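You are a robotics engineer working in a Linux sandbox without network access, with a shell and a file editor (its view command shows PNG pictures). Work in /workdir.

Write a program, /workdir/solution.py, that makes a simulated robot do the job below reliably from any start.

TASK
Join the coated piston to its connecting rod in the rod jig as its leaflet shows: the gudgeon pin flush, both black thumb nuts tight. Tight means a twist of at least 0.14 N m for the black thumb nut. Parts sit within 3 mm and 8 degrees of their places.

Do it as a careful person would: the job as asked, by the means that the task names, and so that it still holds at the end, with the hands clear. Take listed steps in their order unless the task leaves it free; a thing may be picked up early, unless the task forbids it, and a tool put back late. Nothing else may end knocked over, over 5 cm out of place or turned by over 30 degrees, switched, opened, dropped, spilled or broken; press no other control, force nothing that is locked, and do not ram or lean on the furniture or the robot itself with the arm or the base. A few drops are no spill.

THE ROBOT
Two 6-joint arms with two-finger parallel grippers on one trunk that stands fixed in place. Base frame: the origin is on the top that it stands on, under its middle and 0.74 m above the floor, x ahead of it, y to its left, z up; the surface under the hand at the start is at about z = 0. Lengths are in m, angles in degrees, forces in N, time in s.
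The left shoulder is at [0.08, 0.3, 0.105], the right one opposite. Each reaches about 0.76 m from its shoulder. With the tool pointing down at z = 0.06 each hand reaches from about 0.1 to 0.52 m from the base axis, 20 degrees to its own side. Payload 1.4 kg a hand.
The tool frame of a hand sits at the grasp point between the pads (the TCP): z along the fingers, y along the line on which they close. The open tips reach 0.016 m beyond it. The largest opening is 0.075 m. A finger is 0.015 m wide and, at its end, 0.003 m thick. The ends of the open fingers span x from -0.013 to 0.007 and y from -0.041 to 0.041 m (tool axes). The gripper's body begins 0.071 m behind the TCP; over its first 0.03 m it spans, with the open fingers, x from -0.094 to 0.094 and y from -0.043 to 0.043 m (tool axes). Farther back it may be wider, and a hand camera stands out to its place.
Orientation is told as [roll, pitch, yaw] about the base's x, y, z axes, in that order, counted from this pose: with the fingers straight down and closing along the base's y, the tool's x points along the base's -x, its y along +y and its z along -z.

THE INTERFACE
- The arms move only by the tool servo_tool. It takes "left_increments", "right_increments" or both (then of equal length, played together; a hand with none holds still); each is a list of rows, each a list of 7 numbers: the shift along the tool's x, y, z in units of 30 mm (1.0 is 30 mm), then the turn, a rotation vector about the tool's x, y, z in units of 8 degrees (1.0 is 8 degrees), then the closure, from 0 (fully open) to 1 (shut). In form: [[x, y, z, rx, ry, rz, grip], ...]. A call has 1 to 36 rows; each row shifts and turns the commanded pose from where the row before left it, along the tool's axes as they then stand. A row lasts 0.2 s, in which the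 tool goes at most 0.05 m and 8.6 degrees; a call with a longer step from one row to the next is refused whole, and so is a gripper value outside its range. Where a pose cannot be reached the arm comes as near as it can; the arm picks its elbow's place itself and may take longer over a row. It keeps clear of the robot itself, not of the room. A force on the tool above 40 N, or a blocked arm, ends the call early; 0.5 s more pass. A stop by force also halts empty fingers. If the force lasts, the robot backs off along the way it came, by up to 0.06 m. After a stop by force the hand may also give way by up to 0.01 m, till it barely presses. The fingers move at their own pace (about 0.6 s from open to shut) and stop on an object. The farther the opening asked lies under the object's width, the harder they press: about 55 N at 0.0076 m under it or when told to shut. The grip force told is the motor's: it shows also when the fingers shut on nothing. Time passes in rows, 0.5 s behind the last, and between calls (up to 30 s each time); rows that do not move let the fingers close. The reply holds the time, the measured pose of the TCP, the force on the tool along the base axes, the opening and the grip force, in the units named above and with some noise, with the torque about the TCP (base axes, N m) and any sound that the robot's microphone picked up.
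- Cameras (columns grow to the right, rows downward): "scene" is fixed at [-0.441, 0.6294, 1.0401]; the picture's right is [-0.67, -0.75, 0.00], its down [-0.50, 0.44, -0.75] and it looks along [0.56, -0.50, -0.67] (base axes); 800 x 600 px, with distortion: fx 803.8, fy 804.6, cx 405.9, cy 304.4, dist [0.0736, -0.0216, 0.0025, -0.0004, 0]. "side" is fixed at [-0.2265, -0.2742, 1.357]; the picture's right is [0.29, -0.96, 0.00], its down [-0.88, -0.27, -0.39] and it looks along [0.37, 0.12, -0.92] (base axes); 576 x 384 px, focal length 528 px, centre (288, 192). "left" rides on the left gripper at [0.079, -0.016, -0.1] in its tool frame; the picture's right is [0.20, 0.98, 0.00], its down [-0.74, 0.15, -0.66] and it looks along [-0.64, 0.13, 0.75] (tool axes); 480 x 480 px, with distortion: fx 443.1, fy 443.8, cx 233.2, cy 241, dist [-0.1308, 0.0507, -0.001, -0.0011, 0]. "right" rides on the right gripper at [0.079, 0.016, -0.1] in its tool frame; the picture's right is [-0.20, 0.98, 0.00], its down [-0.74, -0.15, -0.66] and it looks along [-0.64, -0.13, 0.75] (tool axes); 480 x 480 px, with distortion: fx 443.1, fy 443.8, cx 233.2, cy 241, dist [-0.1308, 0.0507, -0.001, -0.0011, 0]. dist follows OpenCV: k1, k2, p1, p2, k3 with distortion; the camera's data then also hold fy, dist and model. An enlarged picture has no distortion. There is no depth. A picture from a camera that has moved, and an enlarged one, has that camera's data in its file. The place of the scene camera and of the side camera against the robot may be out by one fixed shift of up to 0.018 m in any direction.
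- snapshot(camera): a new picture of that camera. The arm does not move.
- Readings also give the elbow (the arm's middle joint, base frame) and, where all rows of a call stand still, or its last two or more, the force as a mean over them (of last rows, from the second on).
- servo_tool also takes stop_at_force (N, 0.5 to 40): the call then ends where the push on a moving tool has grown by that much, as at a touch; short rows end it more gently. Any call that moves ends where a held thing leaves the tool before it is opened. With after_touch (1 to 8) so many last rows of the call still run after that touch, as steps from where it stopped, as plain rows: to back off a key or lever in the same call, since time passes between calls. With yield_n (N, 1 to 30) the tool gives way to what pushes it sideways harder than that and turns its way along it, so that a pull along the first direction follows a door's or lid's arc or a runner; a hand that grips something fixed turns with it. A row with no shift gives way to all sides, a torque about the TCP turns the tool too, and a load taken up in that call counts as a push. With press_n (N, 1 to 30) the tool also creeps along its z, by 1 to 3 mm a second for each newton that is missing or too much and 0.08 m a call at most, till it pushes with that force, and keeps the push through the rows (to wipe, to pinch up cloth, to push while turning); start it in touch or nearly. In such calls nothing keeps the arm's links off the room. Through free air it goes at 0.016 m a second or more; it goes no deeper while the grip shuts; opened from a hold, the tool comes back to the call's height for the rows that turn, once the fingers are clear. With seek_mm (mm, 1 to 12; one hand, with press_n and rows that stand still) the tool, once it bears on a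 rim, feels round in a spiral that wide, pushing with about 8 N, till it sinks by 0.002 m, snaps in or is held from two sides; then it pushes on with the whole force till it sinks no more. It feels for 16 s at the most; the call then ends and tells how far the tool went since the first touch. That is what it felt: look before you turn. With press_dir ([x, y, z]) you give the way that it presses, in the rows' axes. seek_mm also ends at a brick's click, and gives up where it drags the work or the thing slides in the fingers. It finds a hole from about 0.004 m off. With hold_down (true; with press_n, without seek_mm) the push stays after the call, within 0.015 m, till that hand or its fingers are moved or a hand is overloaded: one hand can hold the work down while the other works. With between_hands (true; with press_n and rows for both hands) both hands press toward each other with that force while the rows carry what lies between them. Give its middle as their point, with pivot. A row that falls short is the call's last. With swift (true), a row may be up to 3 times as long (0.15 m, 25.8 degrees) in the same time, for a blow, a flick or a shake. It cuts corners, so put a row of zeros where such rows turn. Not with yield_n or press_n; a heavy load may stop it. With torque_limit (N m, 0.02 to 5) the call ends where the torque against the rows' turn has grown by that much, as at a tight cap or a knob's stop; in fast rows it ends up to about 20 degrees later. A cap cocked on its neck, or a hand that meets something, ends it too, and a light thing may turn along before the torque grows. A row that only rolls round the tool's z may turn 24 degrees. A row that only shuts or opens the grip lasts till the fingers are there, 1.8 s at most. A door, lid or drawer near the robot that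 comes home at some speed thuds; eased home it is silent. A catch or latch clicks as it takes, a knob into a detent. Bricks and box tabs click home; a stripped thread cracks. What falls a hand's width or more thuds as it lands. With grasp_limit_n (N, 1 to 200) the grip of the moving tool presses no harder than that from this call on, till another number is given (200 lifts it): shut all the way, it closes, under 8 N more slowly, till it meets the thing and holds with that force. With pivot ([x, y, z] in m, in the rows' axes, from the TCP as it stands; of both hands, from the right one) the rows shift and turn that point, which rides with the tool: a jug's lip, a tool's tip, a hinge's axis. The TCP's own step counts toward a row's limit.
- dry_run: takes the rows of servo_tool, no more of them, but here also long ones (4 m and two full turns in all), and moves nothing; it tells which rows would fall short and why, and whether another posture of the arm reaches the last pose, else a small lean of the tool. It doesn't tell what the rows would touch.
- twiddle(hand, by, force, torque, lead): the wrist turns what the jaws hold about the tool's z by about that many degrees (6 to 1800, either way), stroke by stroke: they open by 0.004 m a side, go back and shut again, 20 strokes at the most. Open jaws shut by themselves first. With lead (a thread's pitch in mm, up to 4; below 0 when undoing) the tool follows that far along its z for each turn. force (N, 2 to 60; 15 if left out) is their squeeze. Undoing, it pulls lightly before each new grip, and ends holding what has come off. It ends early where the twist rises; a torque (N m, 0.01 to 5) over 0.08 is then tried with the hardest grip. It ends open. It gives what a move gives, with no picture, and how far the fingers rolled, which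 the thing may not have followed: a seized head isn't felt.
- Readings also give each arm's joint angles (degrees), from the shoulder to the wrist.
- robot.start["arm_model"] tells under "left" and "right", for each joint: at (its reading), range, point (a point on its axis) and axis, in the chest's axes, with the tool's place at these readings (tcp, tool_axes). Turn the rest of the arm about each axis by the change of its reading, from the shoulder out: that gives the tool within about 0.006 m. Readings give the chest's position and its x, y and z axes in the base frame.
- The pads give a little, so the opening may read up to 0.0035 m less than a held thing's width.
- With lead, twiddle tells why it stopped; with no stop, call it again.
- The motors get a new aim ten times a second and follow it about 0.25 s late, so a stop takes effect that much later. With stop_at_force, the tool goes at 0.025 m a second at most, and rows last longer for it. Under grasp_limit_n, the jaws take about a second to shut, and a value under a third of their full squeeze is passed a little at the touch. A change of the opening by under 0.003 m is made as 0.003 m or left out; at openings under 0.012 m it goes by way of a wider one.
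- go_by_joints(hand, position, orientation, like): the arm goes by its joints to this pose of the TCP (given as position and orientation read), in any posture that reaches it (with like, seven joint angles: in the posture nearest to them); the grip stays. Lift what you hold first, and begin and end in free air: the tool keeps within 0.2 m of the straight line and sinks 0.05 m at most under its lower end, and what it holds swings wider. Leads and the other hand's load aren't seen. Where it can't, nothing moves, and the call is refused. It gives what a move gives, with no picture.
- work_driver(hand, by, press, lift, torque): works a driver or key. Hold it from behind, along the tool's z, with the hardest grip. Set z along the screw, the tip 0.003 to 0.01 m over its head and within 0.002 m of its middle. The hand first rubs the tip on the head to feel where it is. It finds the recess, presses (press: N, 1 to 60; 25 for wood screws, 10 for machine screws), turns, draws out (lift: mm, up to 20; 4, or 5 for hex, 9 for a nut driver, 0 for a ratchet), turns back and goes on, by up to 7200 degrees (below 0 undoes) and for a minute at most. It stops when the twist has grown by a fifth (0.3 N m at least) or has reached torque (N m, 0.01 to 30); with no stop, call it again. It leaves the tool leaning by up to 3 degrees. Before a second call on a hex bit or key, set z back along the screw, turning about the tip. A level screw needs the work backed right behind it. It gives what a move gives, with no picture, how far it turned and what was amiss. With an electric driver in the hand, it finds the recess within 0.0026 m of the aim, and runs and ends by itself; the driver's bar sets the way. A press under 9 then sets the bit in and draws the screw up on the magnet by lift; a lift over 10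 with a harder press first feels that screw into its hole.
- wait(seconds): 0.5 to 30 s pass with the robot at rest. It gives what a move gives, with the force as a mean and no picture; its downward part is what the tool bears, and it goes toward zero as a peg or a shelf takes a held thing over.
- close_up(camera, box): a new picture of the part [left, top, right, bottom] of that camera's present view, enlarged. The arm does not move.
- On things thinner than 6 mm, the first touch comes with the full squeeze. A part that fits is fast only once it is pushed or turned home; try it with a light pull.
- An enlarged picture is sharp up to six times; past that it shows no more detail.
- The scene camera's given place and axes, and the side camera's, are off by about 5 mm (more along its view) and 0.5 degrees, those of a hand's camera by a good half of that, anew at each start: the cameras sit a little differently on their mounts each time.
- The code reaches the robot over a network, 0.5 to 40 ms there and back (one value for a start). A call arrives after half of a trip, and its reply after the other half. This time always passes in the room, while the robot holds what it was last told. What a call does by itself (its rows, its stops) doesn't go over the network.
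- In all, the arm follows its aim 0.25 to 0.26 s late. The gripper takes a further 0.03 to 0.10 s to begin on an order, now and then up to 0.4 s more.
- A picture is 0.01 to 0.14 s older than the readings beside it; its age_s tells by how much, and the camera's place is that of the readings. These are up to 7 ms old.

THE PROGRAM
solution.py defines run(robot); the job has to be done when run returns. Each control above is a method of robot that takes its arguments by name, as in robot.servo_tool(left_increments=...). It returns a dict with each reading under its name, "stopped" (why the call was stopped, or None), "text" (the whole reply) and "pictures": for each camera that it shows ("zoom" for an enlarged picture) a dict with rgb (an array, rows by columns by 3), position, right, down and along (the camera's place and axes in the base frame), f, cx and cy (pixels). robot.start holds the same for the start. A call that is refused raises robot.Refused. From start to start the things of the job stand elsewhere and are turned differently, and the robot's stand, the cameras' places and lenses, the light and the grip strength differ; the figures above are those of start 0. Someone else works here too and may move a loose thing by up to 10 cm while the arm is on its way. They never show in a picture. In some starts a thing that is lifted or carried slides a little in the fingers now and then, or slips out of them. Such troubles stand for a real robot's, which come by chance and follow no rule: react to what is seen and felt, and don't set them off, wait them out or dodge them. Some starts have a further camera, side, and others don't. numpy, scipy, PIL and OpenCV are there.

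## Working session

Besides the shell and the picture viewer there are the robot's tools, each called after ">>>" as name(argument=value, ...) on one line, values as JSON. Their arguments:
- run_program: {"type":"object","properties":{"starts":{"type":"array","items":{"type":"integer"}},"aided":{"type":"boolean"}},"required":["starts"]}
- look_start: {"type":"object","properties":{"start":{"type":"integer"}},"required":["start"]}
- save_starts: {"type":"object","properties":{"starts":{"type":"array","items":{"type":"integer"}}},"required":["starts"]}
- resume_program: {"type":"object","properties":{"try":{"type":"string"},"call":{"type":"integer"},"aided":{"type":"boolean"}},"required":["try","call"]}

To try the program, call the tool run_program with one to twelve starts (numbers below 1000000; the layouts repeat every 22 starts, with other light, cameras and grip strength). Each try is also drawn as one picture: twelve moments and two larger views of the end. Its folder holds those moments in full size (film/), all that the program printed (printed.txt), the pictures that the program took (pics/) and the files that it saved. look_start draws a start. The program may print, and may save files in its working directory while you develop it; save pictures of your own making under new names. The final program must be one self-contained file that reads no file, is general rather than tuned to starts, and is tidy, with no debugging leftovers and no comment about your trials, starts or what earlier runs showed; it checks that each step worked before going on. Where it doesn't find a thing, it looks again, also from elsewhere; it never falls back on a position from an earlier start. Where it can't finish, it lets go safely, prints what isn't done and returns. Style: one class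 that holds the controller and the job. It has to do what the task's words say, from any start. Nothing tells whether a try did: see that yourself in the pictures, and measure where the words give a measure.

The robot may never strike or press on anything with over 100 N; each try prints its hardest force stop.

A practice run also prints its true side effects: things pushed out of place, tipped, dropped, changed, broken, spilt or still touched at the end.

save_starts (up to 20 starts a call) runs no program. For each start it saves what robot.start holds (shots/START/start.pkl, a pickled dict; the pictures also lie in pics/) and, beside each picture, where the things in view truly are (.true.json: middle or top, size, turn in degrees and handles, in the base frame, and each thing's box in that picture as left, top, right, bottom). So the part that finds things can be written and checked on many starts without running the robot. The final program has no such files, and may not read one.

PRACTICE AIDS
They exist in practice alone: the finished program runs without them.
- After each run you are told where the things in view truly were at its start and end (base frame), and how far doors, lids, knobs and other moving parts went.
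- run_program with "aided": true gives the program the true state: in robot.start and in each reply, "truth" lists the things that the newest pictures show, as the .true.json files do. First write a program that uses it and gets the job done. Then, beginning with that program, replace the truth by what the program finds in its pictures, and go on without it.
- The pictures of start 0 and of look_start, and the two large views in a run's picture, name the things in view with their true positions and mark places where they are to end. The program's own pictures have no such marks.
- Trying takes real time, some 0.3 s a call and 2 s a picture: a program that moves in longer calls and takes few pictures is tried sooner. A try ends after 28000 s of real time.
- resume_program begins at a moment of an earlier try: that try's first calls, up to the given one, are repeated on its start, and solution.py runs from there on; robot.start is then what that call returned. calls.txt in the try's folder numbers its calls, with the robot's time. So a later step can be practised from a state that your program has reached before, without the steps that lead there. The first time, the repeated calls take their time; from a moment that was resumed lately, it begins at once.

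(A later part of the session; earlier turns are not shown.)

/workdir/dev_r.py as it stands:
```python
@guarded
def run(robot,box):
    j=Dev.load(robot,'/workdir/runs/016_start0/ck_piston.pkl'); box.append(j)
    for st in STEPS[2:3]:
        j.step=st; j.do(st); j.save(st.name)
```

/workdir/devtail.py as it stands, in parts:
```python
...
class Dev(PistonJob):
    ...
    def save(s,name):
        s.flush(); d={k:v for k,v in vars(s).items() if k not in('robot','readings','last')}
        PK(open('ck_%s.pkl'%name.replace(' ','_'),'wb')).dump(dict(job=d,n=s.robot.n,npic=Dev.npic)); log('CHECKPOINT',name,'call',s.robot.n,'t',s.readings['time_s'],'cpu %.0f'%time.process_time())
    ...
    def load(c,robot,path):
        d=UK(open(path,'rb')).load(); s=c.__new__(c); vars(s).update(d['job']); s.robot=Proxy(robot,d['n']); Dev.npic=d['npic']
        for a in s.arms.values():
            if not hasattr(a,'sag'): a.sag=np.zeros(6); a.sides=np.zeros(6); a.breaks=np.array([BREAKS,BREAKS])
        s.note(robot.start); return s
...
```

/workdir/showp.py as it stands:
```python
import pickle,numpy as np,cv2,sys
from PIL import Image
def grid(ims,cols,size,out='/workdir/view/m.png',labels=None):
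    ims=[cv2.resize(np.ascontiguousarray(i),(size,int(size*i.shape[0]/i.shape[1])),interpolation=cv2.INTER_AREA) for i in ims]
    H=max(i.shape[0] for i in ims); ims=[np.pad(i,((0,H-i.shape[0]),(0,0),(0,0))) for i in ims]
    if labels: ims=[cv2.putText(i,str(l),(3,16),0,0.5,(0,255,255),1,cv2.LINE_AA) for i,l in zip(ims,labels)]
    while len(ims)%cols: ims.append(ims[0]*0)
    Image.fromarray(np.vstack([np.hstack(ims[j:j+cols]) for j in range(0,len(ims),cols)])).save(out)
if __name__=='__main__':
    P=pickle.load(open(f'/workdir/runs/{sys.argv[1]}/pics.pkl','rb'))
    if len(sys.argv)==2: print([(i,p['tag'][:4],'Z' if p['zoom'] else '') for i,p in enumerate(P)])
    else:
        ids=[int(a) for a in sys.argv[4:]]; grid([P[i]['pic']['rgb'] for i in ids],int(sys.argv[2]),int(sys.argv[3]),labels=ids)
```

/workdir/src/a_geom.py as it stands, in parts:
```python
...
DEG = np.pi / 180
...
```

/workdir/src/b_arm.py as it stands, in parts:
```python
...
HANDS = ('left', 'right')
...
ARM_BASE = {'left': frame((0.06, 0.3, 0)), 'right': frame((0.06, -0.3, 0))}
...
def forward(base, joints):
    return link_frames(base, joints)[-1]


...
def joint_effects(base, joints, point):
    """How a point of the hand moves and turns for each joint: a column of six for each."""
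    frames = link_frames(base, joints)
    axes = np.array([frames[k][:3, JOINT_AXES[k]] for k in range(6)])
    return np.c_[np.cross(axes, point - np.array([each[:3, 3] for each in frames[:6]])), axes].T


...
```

View /workdir/view/m.png

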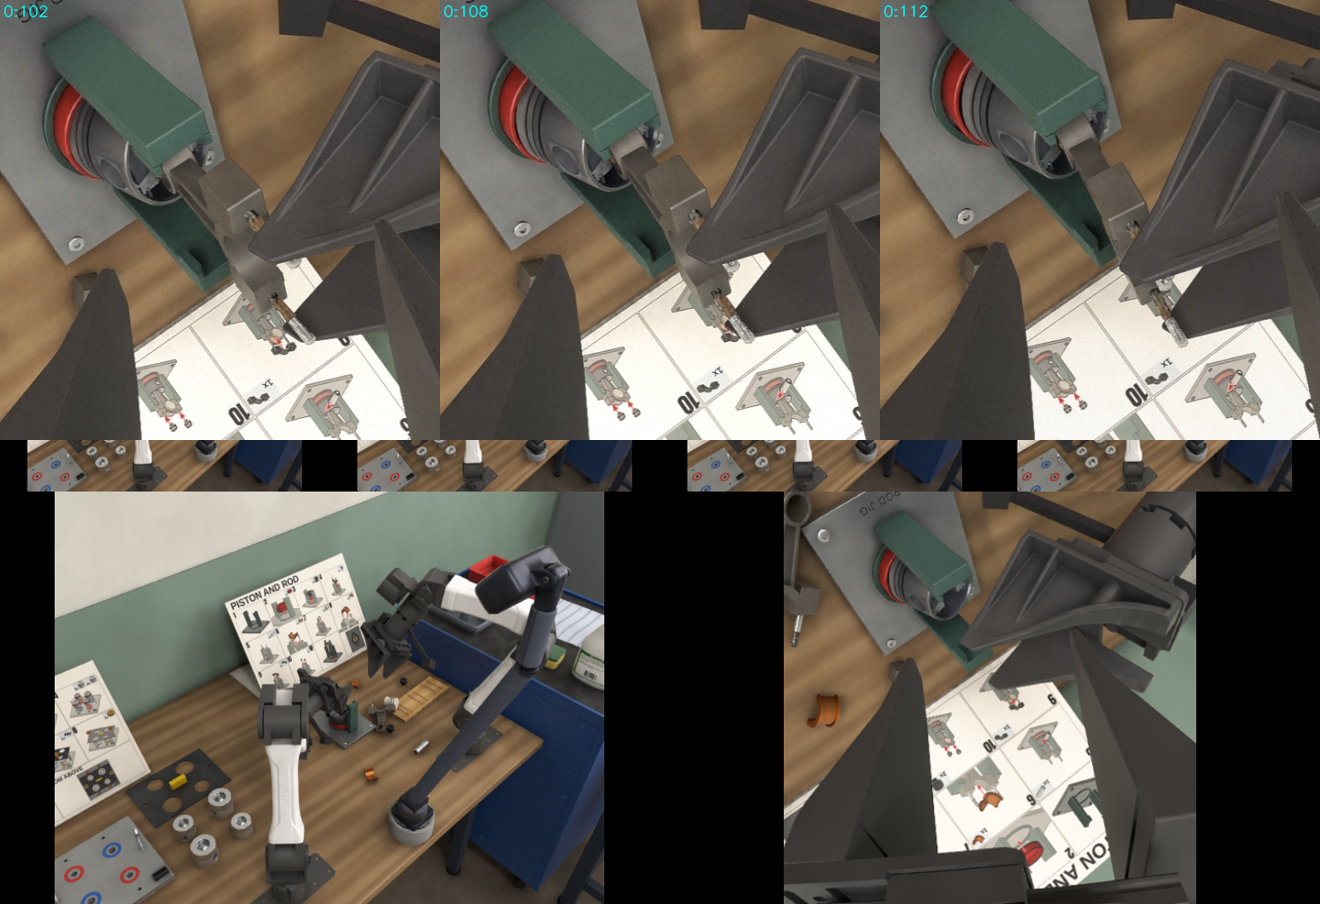

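```bash
cd /workdir && python showp.py 006_start0 3 440 41 43 45; cp view/m.png view/a.png; python showp.py 007_start7 3 440 61 63 65; python - <<'E'
from PIL import Image
a=Image.open('/workdir/view/a.png'); b=Image.open('/workdir/view/m.png'); o=Image.new('RGB',(a.width,a.height*2)); o.paste(a,(0,0)); o.paste(b,(0,a.height)); o.save('/workdir/view/m.png')
E
```

```text
(no output)
```

View /workdir/view/m.png

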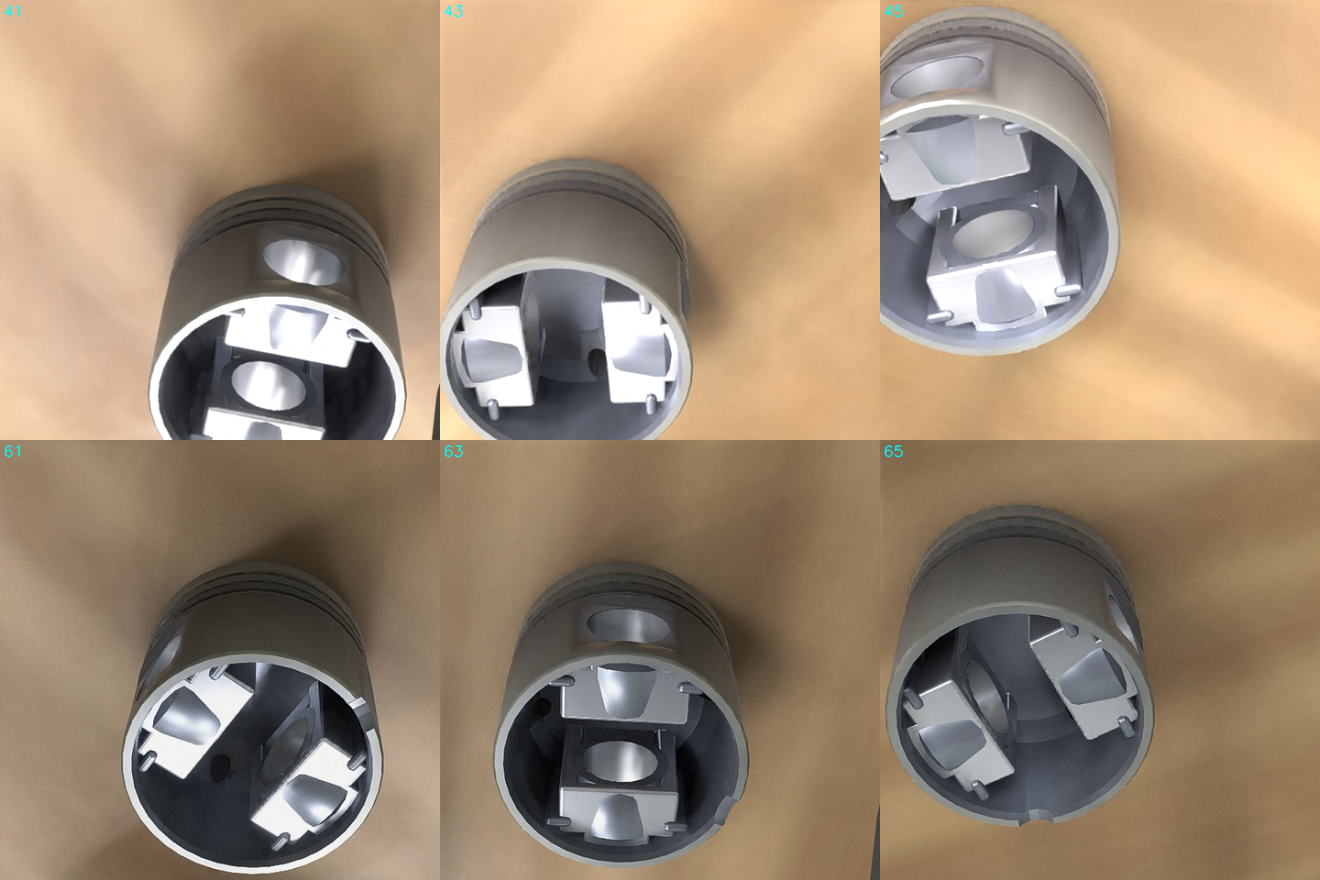

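```bash
cd /workdir && cat > t37.py <<'E'
from off import *
for run in ('016','020','021'):
  P=pickle.load(open('runs/%s_start0/pulses.pkl'%run,'rb'))
  for hand in HANDS:
    X=[];Y=[]
    for h,bf,c,aims,n,af,br,ja,ld,F,M in P:
        if h!=hand or (run=='020' and h=='left'): continue
        E=joint_effects(ARM_BASE[h],af,forward(ARM_BASE[h],af)[:3,3]); X.append(af-aims[-1]); Y.append(E.T@np.r_[F,M])
    if len(X)<30: continue
    X=np.array(X);Y=np.array(Y); f=[np.polyfit(X[:,k],Y[:,k],1) for k in range(6)]
    print(run,hand,len(X),'kp',np.array([a[0] for a in f]),'c',np.array([a[1] for a in f]),'res',np.array([np.std(Y[:,k]-np.polyval(f[k],X[:,k])) for k in range(6)]))
P=pickle.load(open('runs/021_start0/pulses.pkl','rb'))
for i,(h,bf,c,aims,n,af,br,ja,ld,F,M) in enumerate(P):
    if h=='left' and (n>3 and i<110): print(i,n,ld,'lead',(aims[0]-aims[-1])/DEG,'cmd-q',(aims[0]-af)/DEG,F,'lever',joint_effects(ARM_BASE[h],af,forward(ARM_BASE[h],af)[:3,3])[2,1:5])
E
python t37.py
```

```text
016 right 215 kp [-3.31 20.18 13.64 -4.7   2.38  1.18] c [ 0.03  0.05  0.26  0.03  0.01 -0.01] res [0.19 0.37 0.69 0.45 0.09 0.07]
020 right 91 kp [ 24.66  13.49  43.91 -14.24  14.29  10.73] c [ 0.05  0.11  0.24  0.1   0.06 -0.01] res [0.21 0.3  0.65 0.4  0.12 0.06]
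021 left 351 kp [61.05 81.6  67.53 -9.6  11.04 11.47] c [-0.24  0.16 -0.37  0.34  0.03 -0.06] res [0.37 0.55 0.6  0.53 0.16 0.15]
2 35 None lead [ 0.2   1.05 -1.    0.7   0.6  -0.55] cmd-q [ 0.28  1.52 -2.12  1.25  0.66 -0.93] [-5.4, 1.5, -2.1] lever [-0.46 -0.24  0.   -0.02]
3 10 None lead [ 0.2  -1.05  1.   -0.7   0.    0.55] cmd-q [ 0.23 -1.14 -0.05 -0.01 -0.07  0.14] [-6.0, 3.0, -3.1] lever [-0.46 -0.24  0.01 -0.02]
14 7 None lead [-0.2   0.    1.   -0.7   0.6  -0.55] cmd-q [-0.46 -0.32  1.09 -0.77  0.58 -0.38] [-7.3, 4.3, -1.9] lever [-0.46 -0.24  0.01 -0.02]
26 14 rod lead [ 0.    1.05 -1.    0.7   0.    0.  ] cmd-q [-0.25  1.28 -1.85  1.45 -0.04 -0.09] [0.6, 0.0, -1.2] lever [-0.46 -0.24  0.01 -0.02]
27 35 rod lead [-0.2   1.05  1.    0.   -0.6   0.55] cmd-q [-0.82  0.65 -0.09 -1.87 -0.12  0.48] [0.1, 0.9, -3.8] lever [-0.45 -0.39 -0.19  0.02]
29 15 rod lead [-0.2  -1.05  0.   -0.7   0.6   0.55] cmd-q [-0.64 -2.18 -0.61 -2.34  0.88  0.63] [0.8, -0.2, -2.8] lever [-0.45 -0.4  -0.2   0.01]
30 4 rod lead [ 0.   -1.05  0.   -0.7  -0.6   0.  ] cmd-q [-0.33 -2.37 -0.75 -2.41 -0.43  0.01] [0.0, -1.4, -3.1] lever [-0.45 -0.4  -0.19  0.02]
31 4 rod lead [ 0.   -1.05  0.   -0.7   0.   -0.55] cmd-q [-0.24 -2.17 -0.78 -2.42  0.09 -0.42] [1.2, -1.4, -1.5] lever [-0.45 -0.4  -0.19  0.02]
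32 4 rod lead [ 0.   -1.05  0.   -0.7  -0.6   0.  ] cmd-q [-0.29 -2.07 -0.71 -2.64 -0.    0.07] [2.4, -2.3, -2.7] lever [-0.45 -0.4  -0.19  0.02]
33 4 rod lead [ 0.   -1.05  0.   -0.7   0.    0.  ] cmd-q [-0.21 -1.89 -0.73 -2.83  0.28 -0.  ] [1.0, -1.7, -3.5] lever [-0.45 -0.4  -0.19  0.02]
34 4 rod lead [ 0.   0.   0.  -0.7  0.   0. ] cmd-q [-0.25 -0.45 -0.76 -2.78  0.22  0.  ] [1.0, -0.8, -1.3] lever [-0.45 -0.4  -0.19  0.02]
35 4 rod lead [ 0.    0.    0.   -0.7   0.   -0.55] cmd-q [-0.2  -0.4  -0.72 -3.01  0.21 -0.7 ] [0.7, -0.9, -2.1] lever [-0.45 -0.4  -0.19  0.02]
36 4 rod lead [ 0.    0.    0.   -0.7   0.   -0.55] cmd-q [-0.2  -0.41 -0.73 -3.02  0.21 -0.59] [-0.2, -1.7, -1.3] lever [-0.45 -0.4  -0.19  0.02]
37 4 rod lead [ 0.   0.   0.  -0.7  0.   0. ] cmd-q [-0.16 -0.41 -0.74 -2.99  0.2  -0.01] [0.9, -0.6, -0.4] lever [-0.45 -0.4  -0.19  0.02]
38 4 rod lead [ 0.   0.   0.  -0.7  0.6  0. ] cmd-q [-0.2  -0.42 -0.71 -2.93  0.89  0.  ] [0.7, -1.3, -1.8] lever [-0.45 -0.4  -0.19  0.02]
39 4 rod lead [ 0.   0.   0.  -0.7  0.   0. ] cmd-q [-0.26 -0.4  -0.73 -2.89  0.24  0.  ] [0.2, -0.1, -0.9] lever [-0.45 -0.4  -0.19  0.02]
40 4 rod lead [ 0.   0.   0.  -0.7  0.   0. ] cmd-q [-0.17 -0.4  -0.72 -3.02  0.18  0.  ] [0.0, 0.0, -1.0] lever [-0.45 -0.4  -0.19  0.02]
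41 4 rod lead [ 0.   0.   0.  -0.7  0.   0. ] cmd-q [-0.24 -0.41 -0.74 -2.81  0.22 -0.  ] [-0.4, -0.1, -1.6] lever [-0.45 -0.4  -0.19  0.02]
42 4 rod lead [ 0.   0.   0.  -0.7  0.   0. ] cmd-q [-0.16 -0.42 -0.71 -2.93  0.2  -0.  ] [0.1, 0.2, -2.8] lever [-0.45 -0.4  -0.19  0.02]
43 4 rod lead [ 0.   0.   0.  -0.7  0.   0. ] cmd-q [-0.22 -0.41 -0.72 -2.82  0.24 -0.  ] [-0.1, -0.2, -1.8] lever [-0.45 -0.4  -0.19  0.02]
44 4 rod lead [ 0.   0.   0.  -0.7  0.   0. ] cmd-q [-0.13 -0.41 -0.73 -2.85  0.18 -0.  ] [0.3, 0.3, -1.4] lever [-0.45 -0.4  -0.19  0.02]
45 4 rod lead [ 0.   -1.05  0.   -0.7   0.6   0.  ] cmd-q [-0.2  -1.82 -0.71 -2.78  0.93 -0.01] [1.8, -1.7, -2.8] lever [-0.45 -0.4  -0.19  0.02]
46 4 rod lead [ 0.   0.   0.  -0.7  0.   0. ] cmd-q [-0.2  -0.44 -0.75 -2.66  0.24  0.02] [-0.3, -0.4, -2.1] lever [-0.45 -0.4  -0.19  0.02]
47 4 rod lead [ 0.   0.   0.  -0.7  0.   0. ] cmd-q [-0.25 -0.4  -0.72 -2.71  0.23  0.01] [1.4, -1.1, -2.2] lever [-0.45 -0.4  -0.19  0.02]
48 4 rod lead [ 0.   0.   0.  -0.7  0.   0. ] cmd-q [-0.26 -0.39 -0.75 -2.81  0.2  -0.01] [0.5, -1.3, -1.6] lever [-0.45 -0.4  -0.19  0.02]
49 4 rod lead [ 0.   0.   0.  -0.7  0.   0. ] cmd-q [-0.18 -0.4  -0.73 -3.    0.21  0.  ] [0.8, -0.8, -1.3] lever [-0.45 -0.4  -0.19  0.02]
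50 9 rod lead [-0.2  -1.05  0.   -0.7   0.6   0.55] cmd-q [-0.64 -1.74 -1.06 -2.    1.24  0.57] [-0.3, 0.4, -4.4] lever [-0.45 -0.4  -0.2   0.02]
51 4 rod lead [ 0.   0.   0.  -0.7 -0.6  0. ] cmd-q [-0.33 -0.49 -0.77 -2.75  0.09 -0.  ] [0.9, -0.6, -2.5] lever [-0.45 -0.4  -0.19  0.02]
52 4 rod lead [ 0.    0.    0.   -0.7   0.6  -0.55] cmd-q [-0.28 -0.52 -0.69 -2.92  1.05 -0.67] [-0.1, 0.2, -2.4] lever [-0.45 -0.4  -0.2   0.02]
53 4 rod lead [-0.2  0.   0.  -0.7  0.   0. ] cmd-q [-0.53 -0.52 -0.71 -2.88  0.45  0.  ] [0.0, -0.4, -2.7] lever [-0.45 -0.4  -0.2   0.02]
54 4 rod lead [-0.2  0.   0.  -0.7  0.   0. ] cmd-q [-0.43 -0.49 -0.73 -2.89  0.3  -0.  ] [-0.2, -0.6, -2.1] lever [-0.45 -0.4  -0.2   0.02]
55 4 rod lead [ 0.   0.   0.  -0.7  0.   0. ] cmd-q [-0.24 -0.52 -0.72 -2.84  0.38 -0.  ] [0.6, 0.6, -1.4] lever [-0.45 -0.4  -0.2   0.02]
57 4 rod lead [ 0.   0.   0.  -0.7  0.   0. ] cmd-q [-0.24 -0.52 -0.78 -2.74  0.37 -0.01] [2.1, -1.5, -1.2] lever [-0.45 -0.4  -0.19  0.02]
60 4 rod lead [ 0.   0.   0.  -0.7 -0.6  0. ] cmd-q [-0.2  -0.49 -0.73 -2.64  0.14 -0.  ] [0.9, 0.9, -2.8] lever [-0.45 -0.4  -0.19  0.02]
61 4 rod lead [ 0.   0.   0.  -0.7  0.6  0. ] cmd-q [-0.25 -0.5  -0.72 -2.63  1.23  0.  ] [0.7, -1.0, -2.1] lever [-0.45 -0.4  -0.19  0.02]
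62 4 rod lead [-0.2  0.   0.  -0.7  0.6  0. ] cmd-q [-0.48 -0.54 -0.71 -2.15  1.45 -0.  ] [0.1, 0.9, -2.1] lever [-0.45 -0.4  -0.19  0.02]
63 4 rod lead [ 0.   0.   0.  -0.7  0.6  0. ] cmd-q [-0.2  -0.51 -0.72 -2.21  0.78  0.  ] [-1.2, 1.4, -2.2] lever [-0.45 -0.4  -0.2   0.02]
64 4 rod lead [ 0.   0.   0.  -0.7  0.   0. ] cmd-q [-0.25 -0.51 -0.72 -2.16  0.43  0.  ] [-0.4, 0.6, -2.8] lever [-0.45 -0.4  -0.2   0.02]
65 4 rod lead [ 0.   0.   0.  -0.7  0.   0. ] cmd-q [-0.29 -0.5  -0.73 -2.23  0.36 -0.  ] [-1.6, 0.3, -1.8] lever [-0.45 -0.4  -0.2   0.02]
66 4 rod lead [ 0.   0.   0.  -0.7 -0.6  0. ] cmd-q [-0.26 -0.51 -0.78 -2.53 -0.23  0.01] [-1.7, 0.0, -2.2] lever [-0.45 -0.4  -0.19  0.02]
67 4 rod lead [-0.2  0.   0.  -0.7  0.6  0. ] cmd-q [-0.44 -0.51 -0.66 -2.29  1.05 -0.08] [1.5, -1.3, -2.0] lever [-0.45 -0.4  -0.2   0.02]
68 4 rod lead [ 0.   0.   0.  -0.7  0.   0. ] cmd-q [-0.3  -0.5  -0.78 -2.14  0.35  0.06] [0.3, -0.5, -0.5] lever [-0.45 -0.4  -0.2   0.02]
69 4 rod lead [ 0.   0.   0.  -0.7 -0.6  0. ] cmd-q [-0.27 -0.5  -0.73 -2.31 -0.4   0.01] [0.1, -0.7, -0.9] lever [-0.45 -0.4  -0.2   0.02]
70 4 rod lead [ 0.   0.   0.  -0.7 -0.6  0. ] cmd-q [-0.12 -0.5  -0.72 -2.56 -0.19 -0.01] [1.9, -1.4, -1.7] lever [-0.45 -0.4  -0.19  0.02]
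71 5 rod lead [-0.2  -1.05  1.   -0.7   0.6   0.55] cmd-q [-0.7  -1.76 -0.27 -2.    1.23  0.54] [3.0, -1.2, -3.4] lever [-0.45 -0.4  -0.2   0.02]
72 4 rod lead [ 0.    0.    0.   -0.7   0.   -0.55] cmd-q [-0.34 -0.58 -0.92 -3.37  0.49 -0.46] [0.7, -0.3, -1.7] lever [-0.45 -0.4  -0.2   0.02]
73 4 rod lead [-0.2  0.   0.  -0.7  0.   0. ] cmd-q [-0.53 -0.59 -0.93 -3.22  0.46  0.01] [0.1, -0.2, -1.6] lever [-0.45 -0.4  -0.2   0.02]
75 14 rod lead [ 0.    1.05  1.   -0.7   0.    0.  ] cmd-q [-0.51  0.82 -0.12 -3.01  0.35  0.09] [0.2, 2.2, -2.0] lever [-0.45 -0.39 -0.2   0.02]
76 5 rod lead [-0.2   1.05  1.   -0.7  -0.6  -0.55] cmd-q [-0.78  0.96  0.06 -2.78  0.1  -0.27] [-1.9, 3.3, -0.2] lever [-0.45 -0.38 -0.2   0.02]
77 4 rod lead [-0.2   1.05  0.   -0.7   0.    0.  ] cmd-q [-0.66  0.81 -0.97 -2.42  0.56  0.  ] [-0.9, 0.4, -1.8] lever [-0.45 -0.38 -0.2   0.02]
78 4 rod lead [-0.2  0.   0.  -0.7  0.   0. ] cmd-q [-0.65 -0.35 -0.93 -2.46  0.53 -0.  ] [-1.2, 0.2, -2.0] lever [-0.45 -0.38 -0.2   0.02]
79 4 rod lead [-0.2  0.   0.   0.   0.   0. ] cmd-q [-0.65 -0.32 -0.98 -1.35  0.54  0.01] [-0.8, 0.9, -2.2] lever [-0.45 -0.38 -0.2   0.02]
80 4 rod lead [-0.2  0.   0.   0.   0.   0. ] cmd-q [-0.64 -0.34 -0.96 -1.35  0.54 -0.  ] [-0.9, 1.8, -2.3] lever [-0.45 -0.38 -0.2   0.02]
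81 4 rod lead [-0.2  0.   0.   0.   0.   0. ] cmd-q [-0.62 -0.32 -0.98 -1.35  0.52 -0.  ] [-0.5, -0.4, -1.8] lever [-0.45 -0.38 -0.2   0.02]
82 4 rod lead [-0.2  0.   0.   0.   0.   0. ] cmd-q [-0.62 -0.32 -0.97 -1.35  0.54  0.  ] [-0.1, 0.9, -3.0] lever [-0.45 -0.38 -0.2   0.02]
83 4 rod lead [-0.2  0.   0.   0.   0.   0. ] cmd-q [-0.61 -0.34 -0.96 -1.35  0.54  0.  ] [0.0, 0.4, -1.7] lever [-0.45 -0.38 -0.2   0.02]
84 4 rod lead [-0.2  0.   0.   0.   0.   0. ] cmd-q [-0.65 -0.33 -0.99 -1.35  0.57  0.  ] [0.6, 0.8, -1.8] lever [-0.45 -0.38 -0.2   0.02]
85 4 rod lead [-0.2  0.   0.   0.   0.   0. ] cmd-q [-0.57 -0.3  -0.96 -1.43  0.45 -0.01] [-0.4, 0.3, -2.1] lever [-0.45 -0.38 -0.2   0.02]
86 4 rod lead [ 0.    0.    0.   -0.7  -0.6  -0.55] cmd-q [-0.22 -0.36 -0.97 -2.93 -0.46 -0.72] [1.6, 0.1, -2.1] lever [-0.45 -0.38 -0.2   0.02]
87 4 rod lead [ 0.    0.    0.   -0.7  -0.6  -0.55] cmd-q [-0.29 -0.3  -1.01 -2.81  0.03 -0.48] [-0.5, -0.3, -2.1] lever [-0.45 -0.38 -0.2   0.02]
88 4 rod lead [-0.2  0.   0.  -0.7  0.6  0. ] cmd-q [-0.51 -0.32 -0.98 -2.65  1.29 -0.  ] [1.1, 0.4, -2.1] lever [-0.45 -0.38 -0.2   0.02]
94 4 rod lead [-0.2  0.   0.   0.   0.   0. ] cmd-q [-0.6  -0.37 -0.95 -1.42  0.55  0.07] [-2.2, 0.6, -2.8] lever [-0.45 -0.38 -0.2   0.02]
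95 4 rod lead [-0.2   0.    0.    0.    0.    0.55] cmd-q [-0.66 -0.33 -0.98 -1.37  0.55  0.9 ] [-0.4, 0.1, -0.6] lever [-0.45 -0.38 -0.2   0.02]
96 4 rod lead [-0.2  0.   0.   0.   0.6  0. ] cmd-q [-0.52 -0.29 -0.98 -1.38  1.03  0.  ] [0.3, 0.3, -2.6] lever [-0.45 -0.38 -0.2   0.02]
97 4 rod lead [-0.2   1.05  1.   -0.7   0.   -0.55] cmd-q [-0.73  0.9   0.17 -2.52  0.51 -0.47] [0.4, 1.2, 0.1] lever [-0.45 -0.38 -0.2   0.02]
98 4 rod lead [-0.2  0.   0.   0.   0.   0. ] cmd-q [-0.71 -0.3  -0.96 -1.43  0.54 -0.01] [-0.8, 1.9, -1.5] lever [-0.45 -0.38 -0.2   0.02]
99 4 rod lead [-0.2  0.   0.   0.   0.   0. ] cmd-q [-0.67 -0.34 -0.96 -1.35  0.51 -0.01] [-0.3, 1.8, -0.7] lever [-0.45 -0.38 -0.2   0.02]
100 4 rod lead [-0.2  0.   0.   0.   0.   0. ] cmd-q [-0.67 -0.33 -0.97 -1.35  0.54  0.  ] [-0.2, 0.8, -1.0] lever [-0.45 -0.38 -0.2   0.02]
101 4 rod lead [-0.2  0.   0.   0.   0.   0. ] cmd-q [-0.66 -0.33 -0.97 -1.35  0.54 -0.  ] [-1.9, 2.0, -1.3] lever [-0.45 -0.38 -0.2   0.02]
102 4 rod lead [-0.2  0.   0.   0.   0.   0. ] cmd-q [-0.66 -0.33 -0.97 -1.35  0.54  0.  ] [-0.4, 0.9, -1.1] lever [-0.45 -0.38 -0.2   0.02]
103 4 rod lead [-0.2  0.   0.   0.   0.   0. ] cmd-q [-0.72 -0.36 -0.98 -1.27  0.63  0.01] [-1.0, 1.2, -0.1] lever [-0.45 -0.38 -0.2   0.02]
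104 4 rod lead [-0.2  0.   0.   0.   0.   0. ] cmd-q [-0.64 -0.3  -0.96 -1.43  0.48 -0.01] [-0.7, 1.0, -0.7] lever [-0.45 -0.38 -0.2   0.02]
105 4 rod lead [-0.2  0.   0.   0.   0.   0. ] cmd-q [-0.65 -0.33 -0.97 -1.35  0.54 -0.  ] [-0.1, 0.2, -1.5] lever [-0.45 -0.38 -0.2   0.02]
106 4 rod lead [-0.2  0.   0.   0.   0.   0. ] cmd-q [-0.64 -0.33 -0.97 -1.35  0.54  0.  ] [-0.5, 1.0, -0.9] lever [-0.45 -0.38 -0.2   0.02]
107 4 rod lead [-0.2  0.   0.   0.   0.   0. ] cmd-q [-0.63 -0.32 -0.97 -1.35  0.54  0.  ] [-0.4, 1.1, -0.7] lever [-0.45 -0.38 -0.2   0.02]
108 4 rod lead [-0.2  0.   0.   0.   0.   0. ] cmd-q [-0.62 -0.34 -0.98 -1.35  0.54 -0.  ] [-0.9, 1.7, -1.1] lever [-0.45 -0.38 -0.2   0.02]
109 4 rod lead [-0.2  0.   0.   0.   0.   0. ] cmd-q [-0.6  -0.35 -0.91 -1.37  0.54  0.01] [-1.7, 2.3, -1.5] lever [-0.45 -0.38 -0.2   0.02]
```

```bash
cd /workdir && wc -l src/*.py devtail.py && cat build.sh mk.sh
```

```text
  183 src/a_geom.py
  123 src/b_arm.py
   67 src/b_models.py
  162 src/b_things.py
  161 src/c_find.py
  209 src/c_vision.py
  251 src/f_move.py
  234 src/g_look.py
  106 src/h_parts.py
  210 src/i_hands.py
   74 devtail.py
 1780 total
#!/bin/bash
# usage: build.sh [dev tail file]
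cd /workdir
if [ -n "$1" ]; then T="devtail.py $1"; else T=src/z_run.py; fi
cat src/a_*.py src/b_arm.py src/b_models.py src/b_things.py src/c_vision.py src/c_find.py src/[d-y]_*.py $T > solution.py; python -c "import solution"
#!/bin/bash
# mk.sh RUN_START CHECKPOINT FROM TO  -> builds a resume program, prints the call number
cat > dev_r.py <<F
@guarded
def run(robot,box):
    j=Dev.load(robot,'/workdir/runs/$1/ck_$2.pkl'); box.append(j)
    for st in STEPS[$3:$4]:
        j.step=st; j.do(st); j.save(st.name)
F
./build.sh dev_r.py; grep "CHECKPOINT ${2//_/ } " runs/$1/log.txt
```

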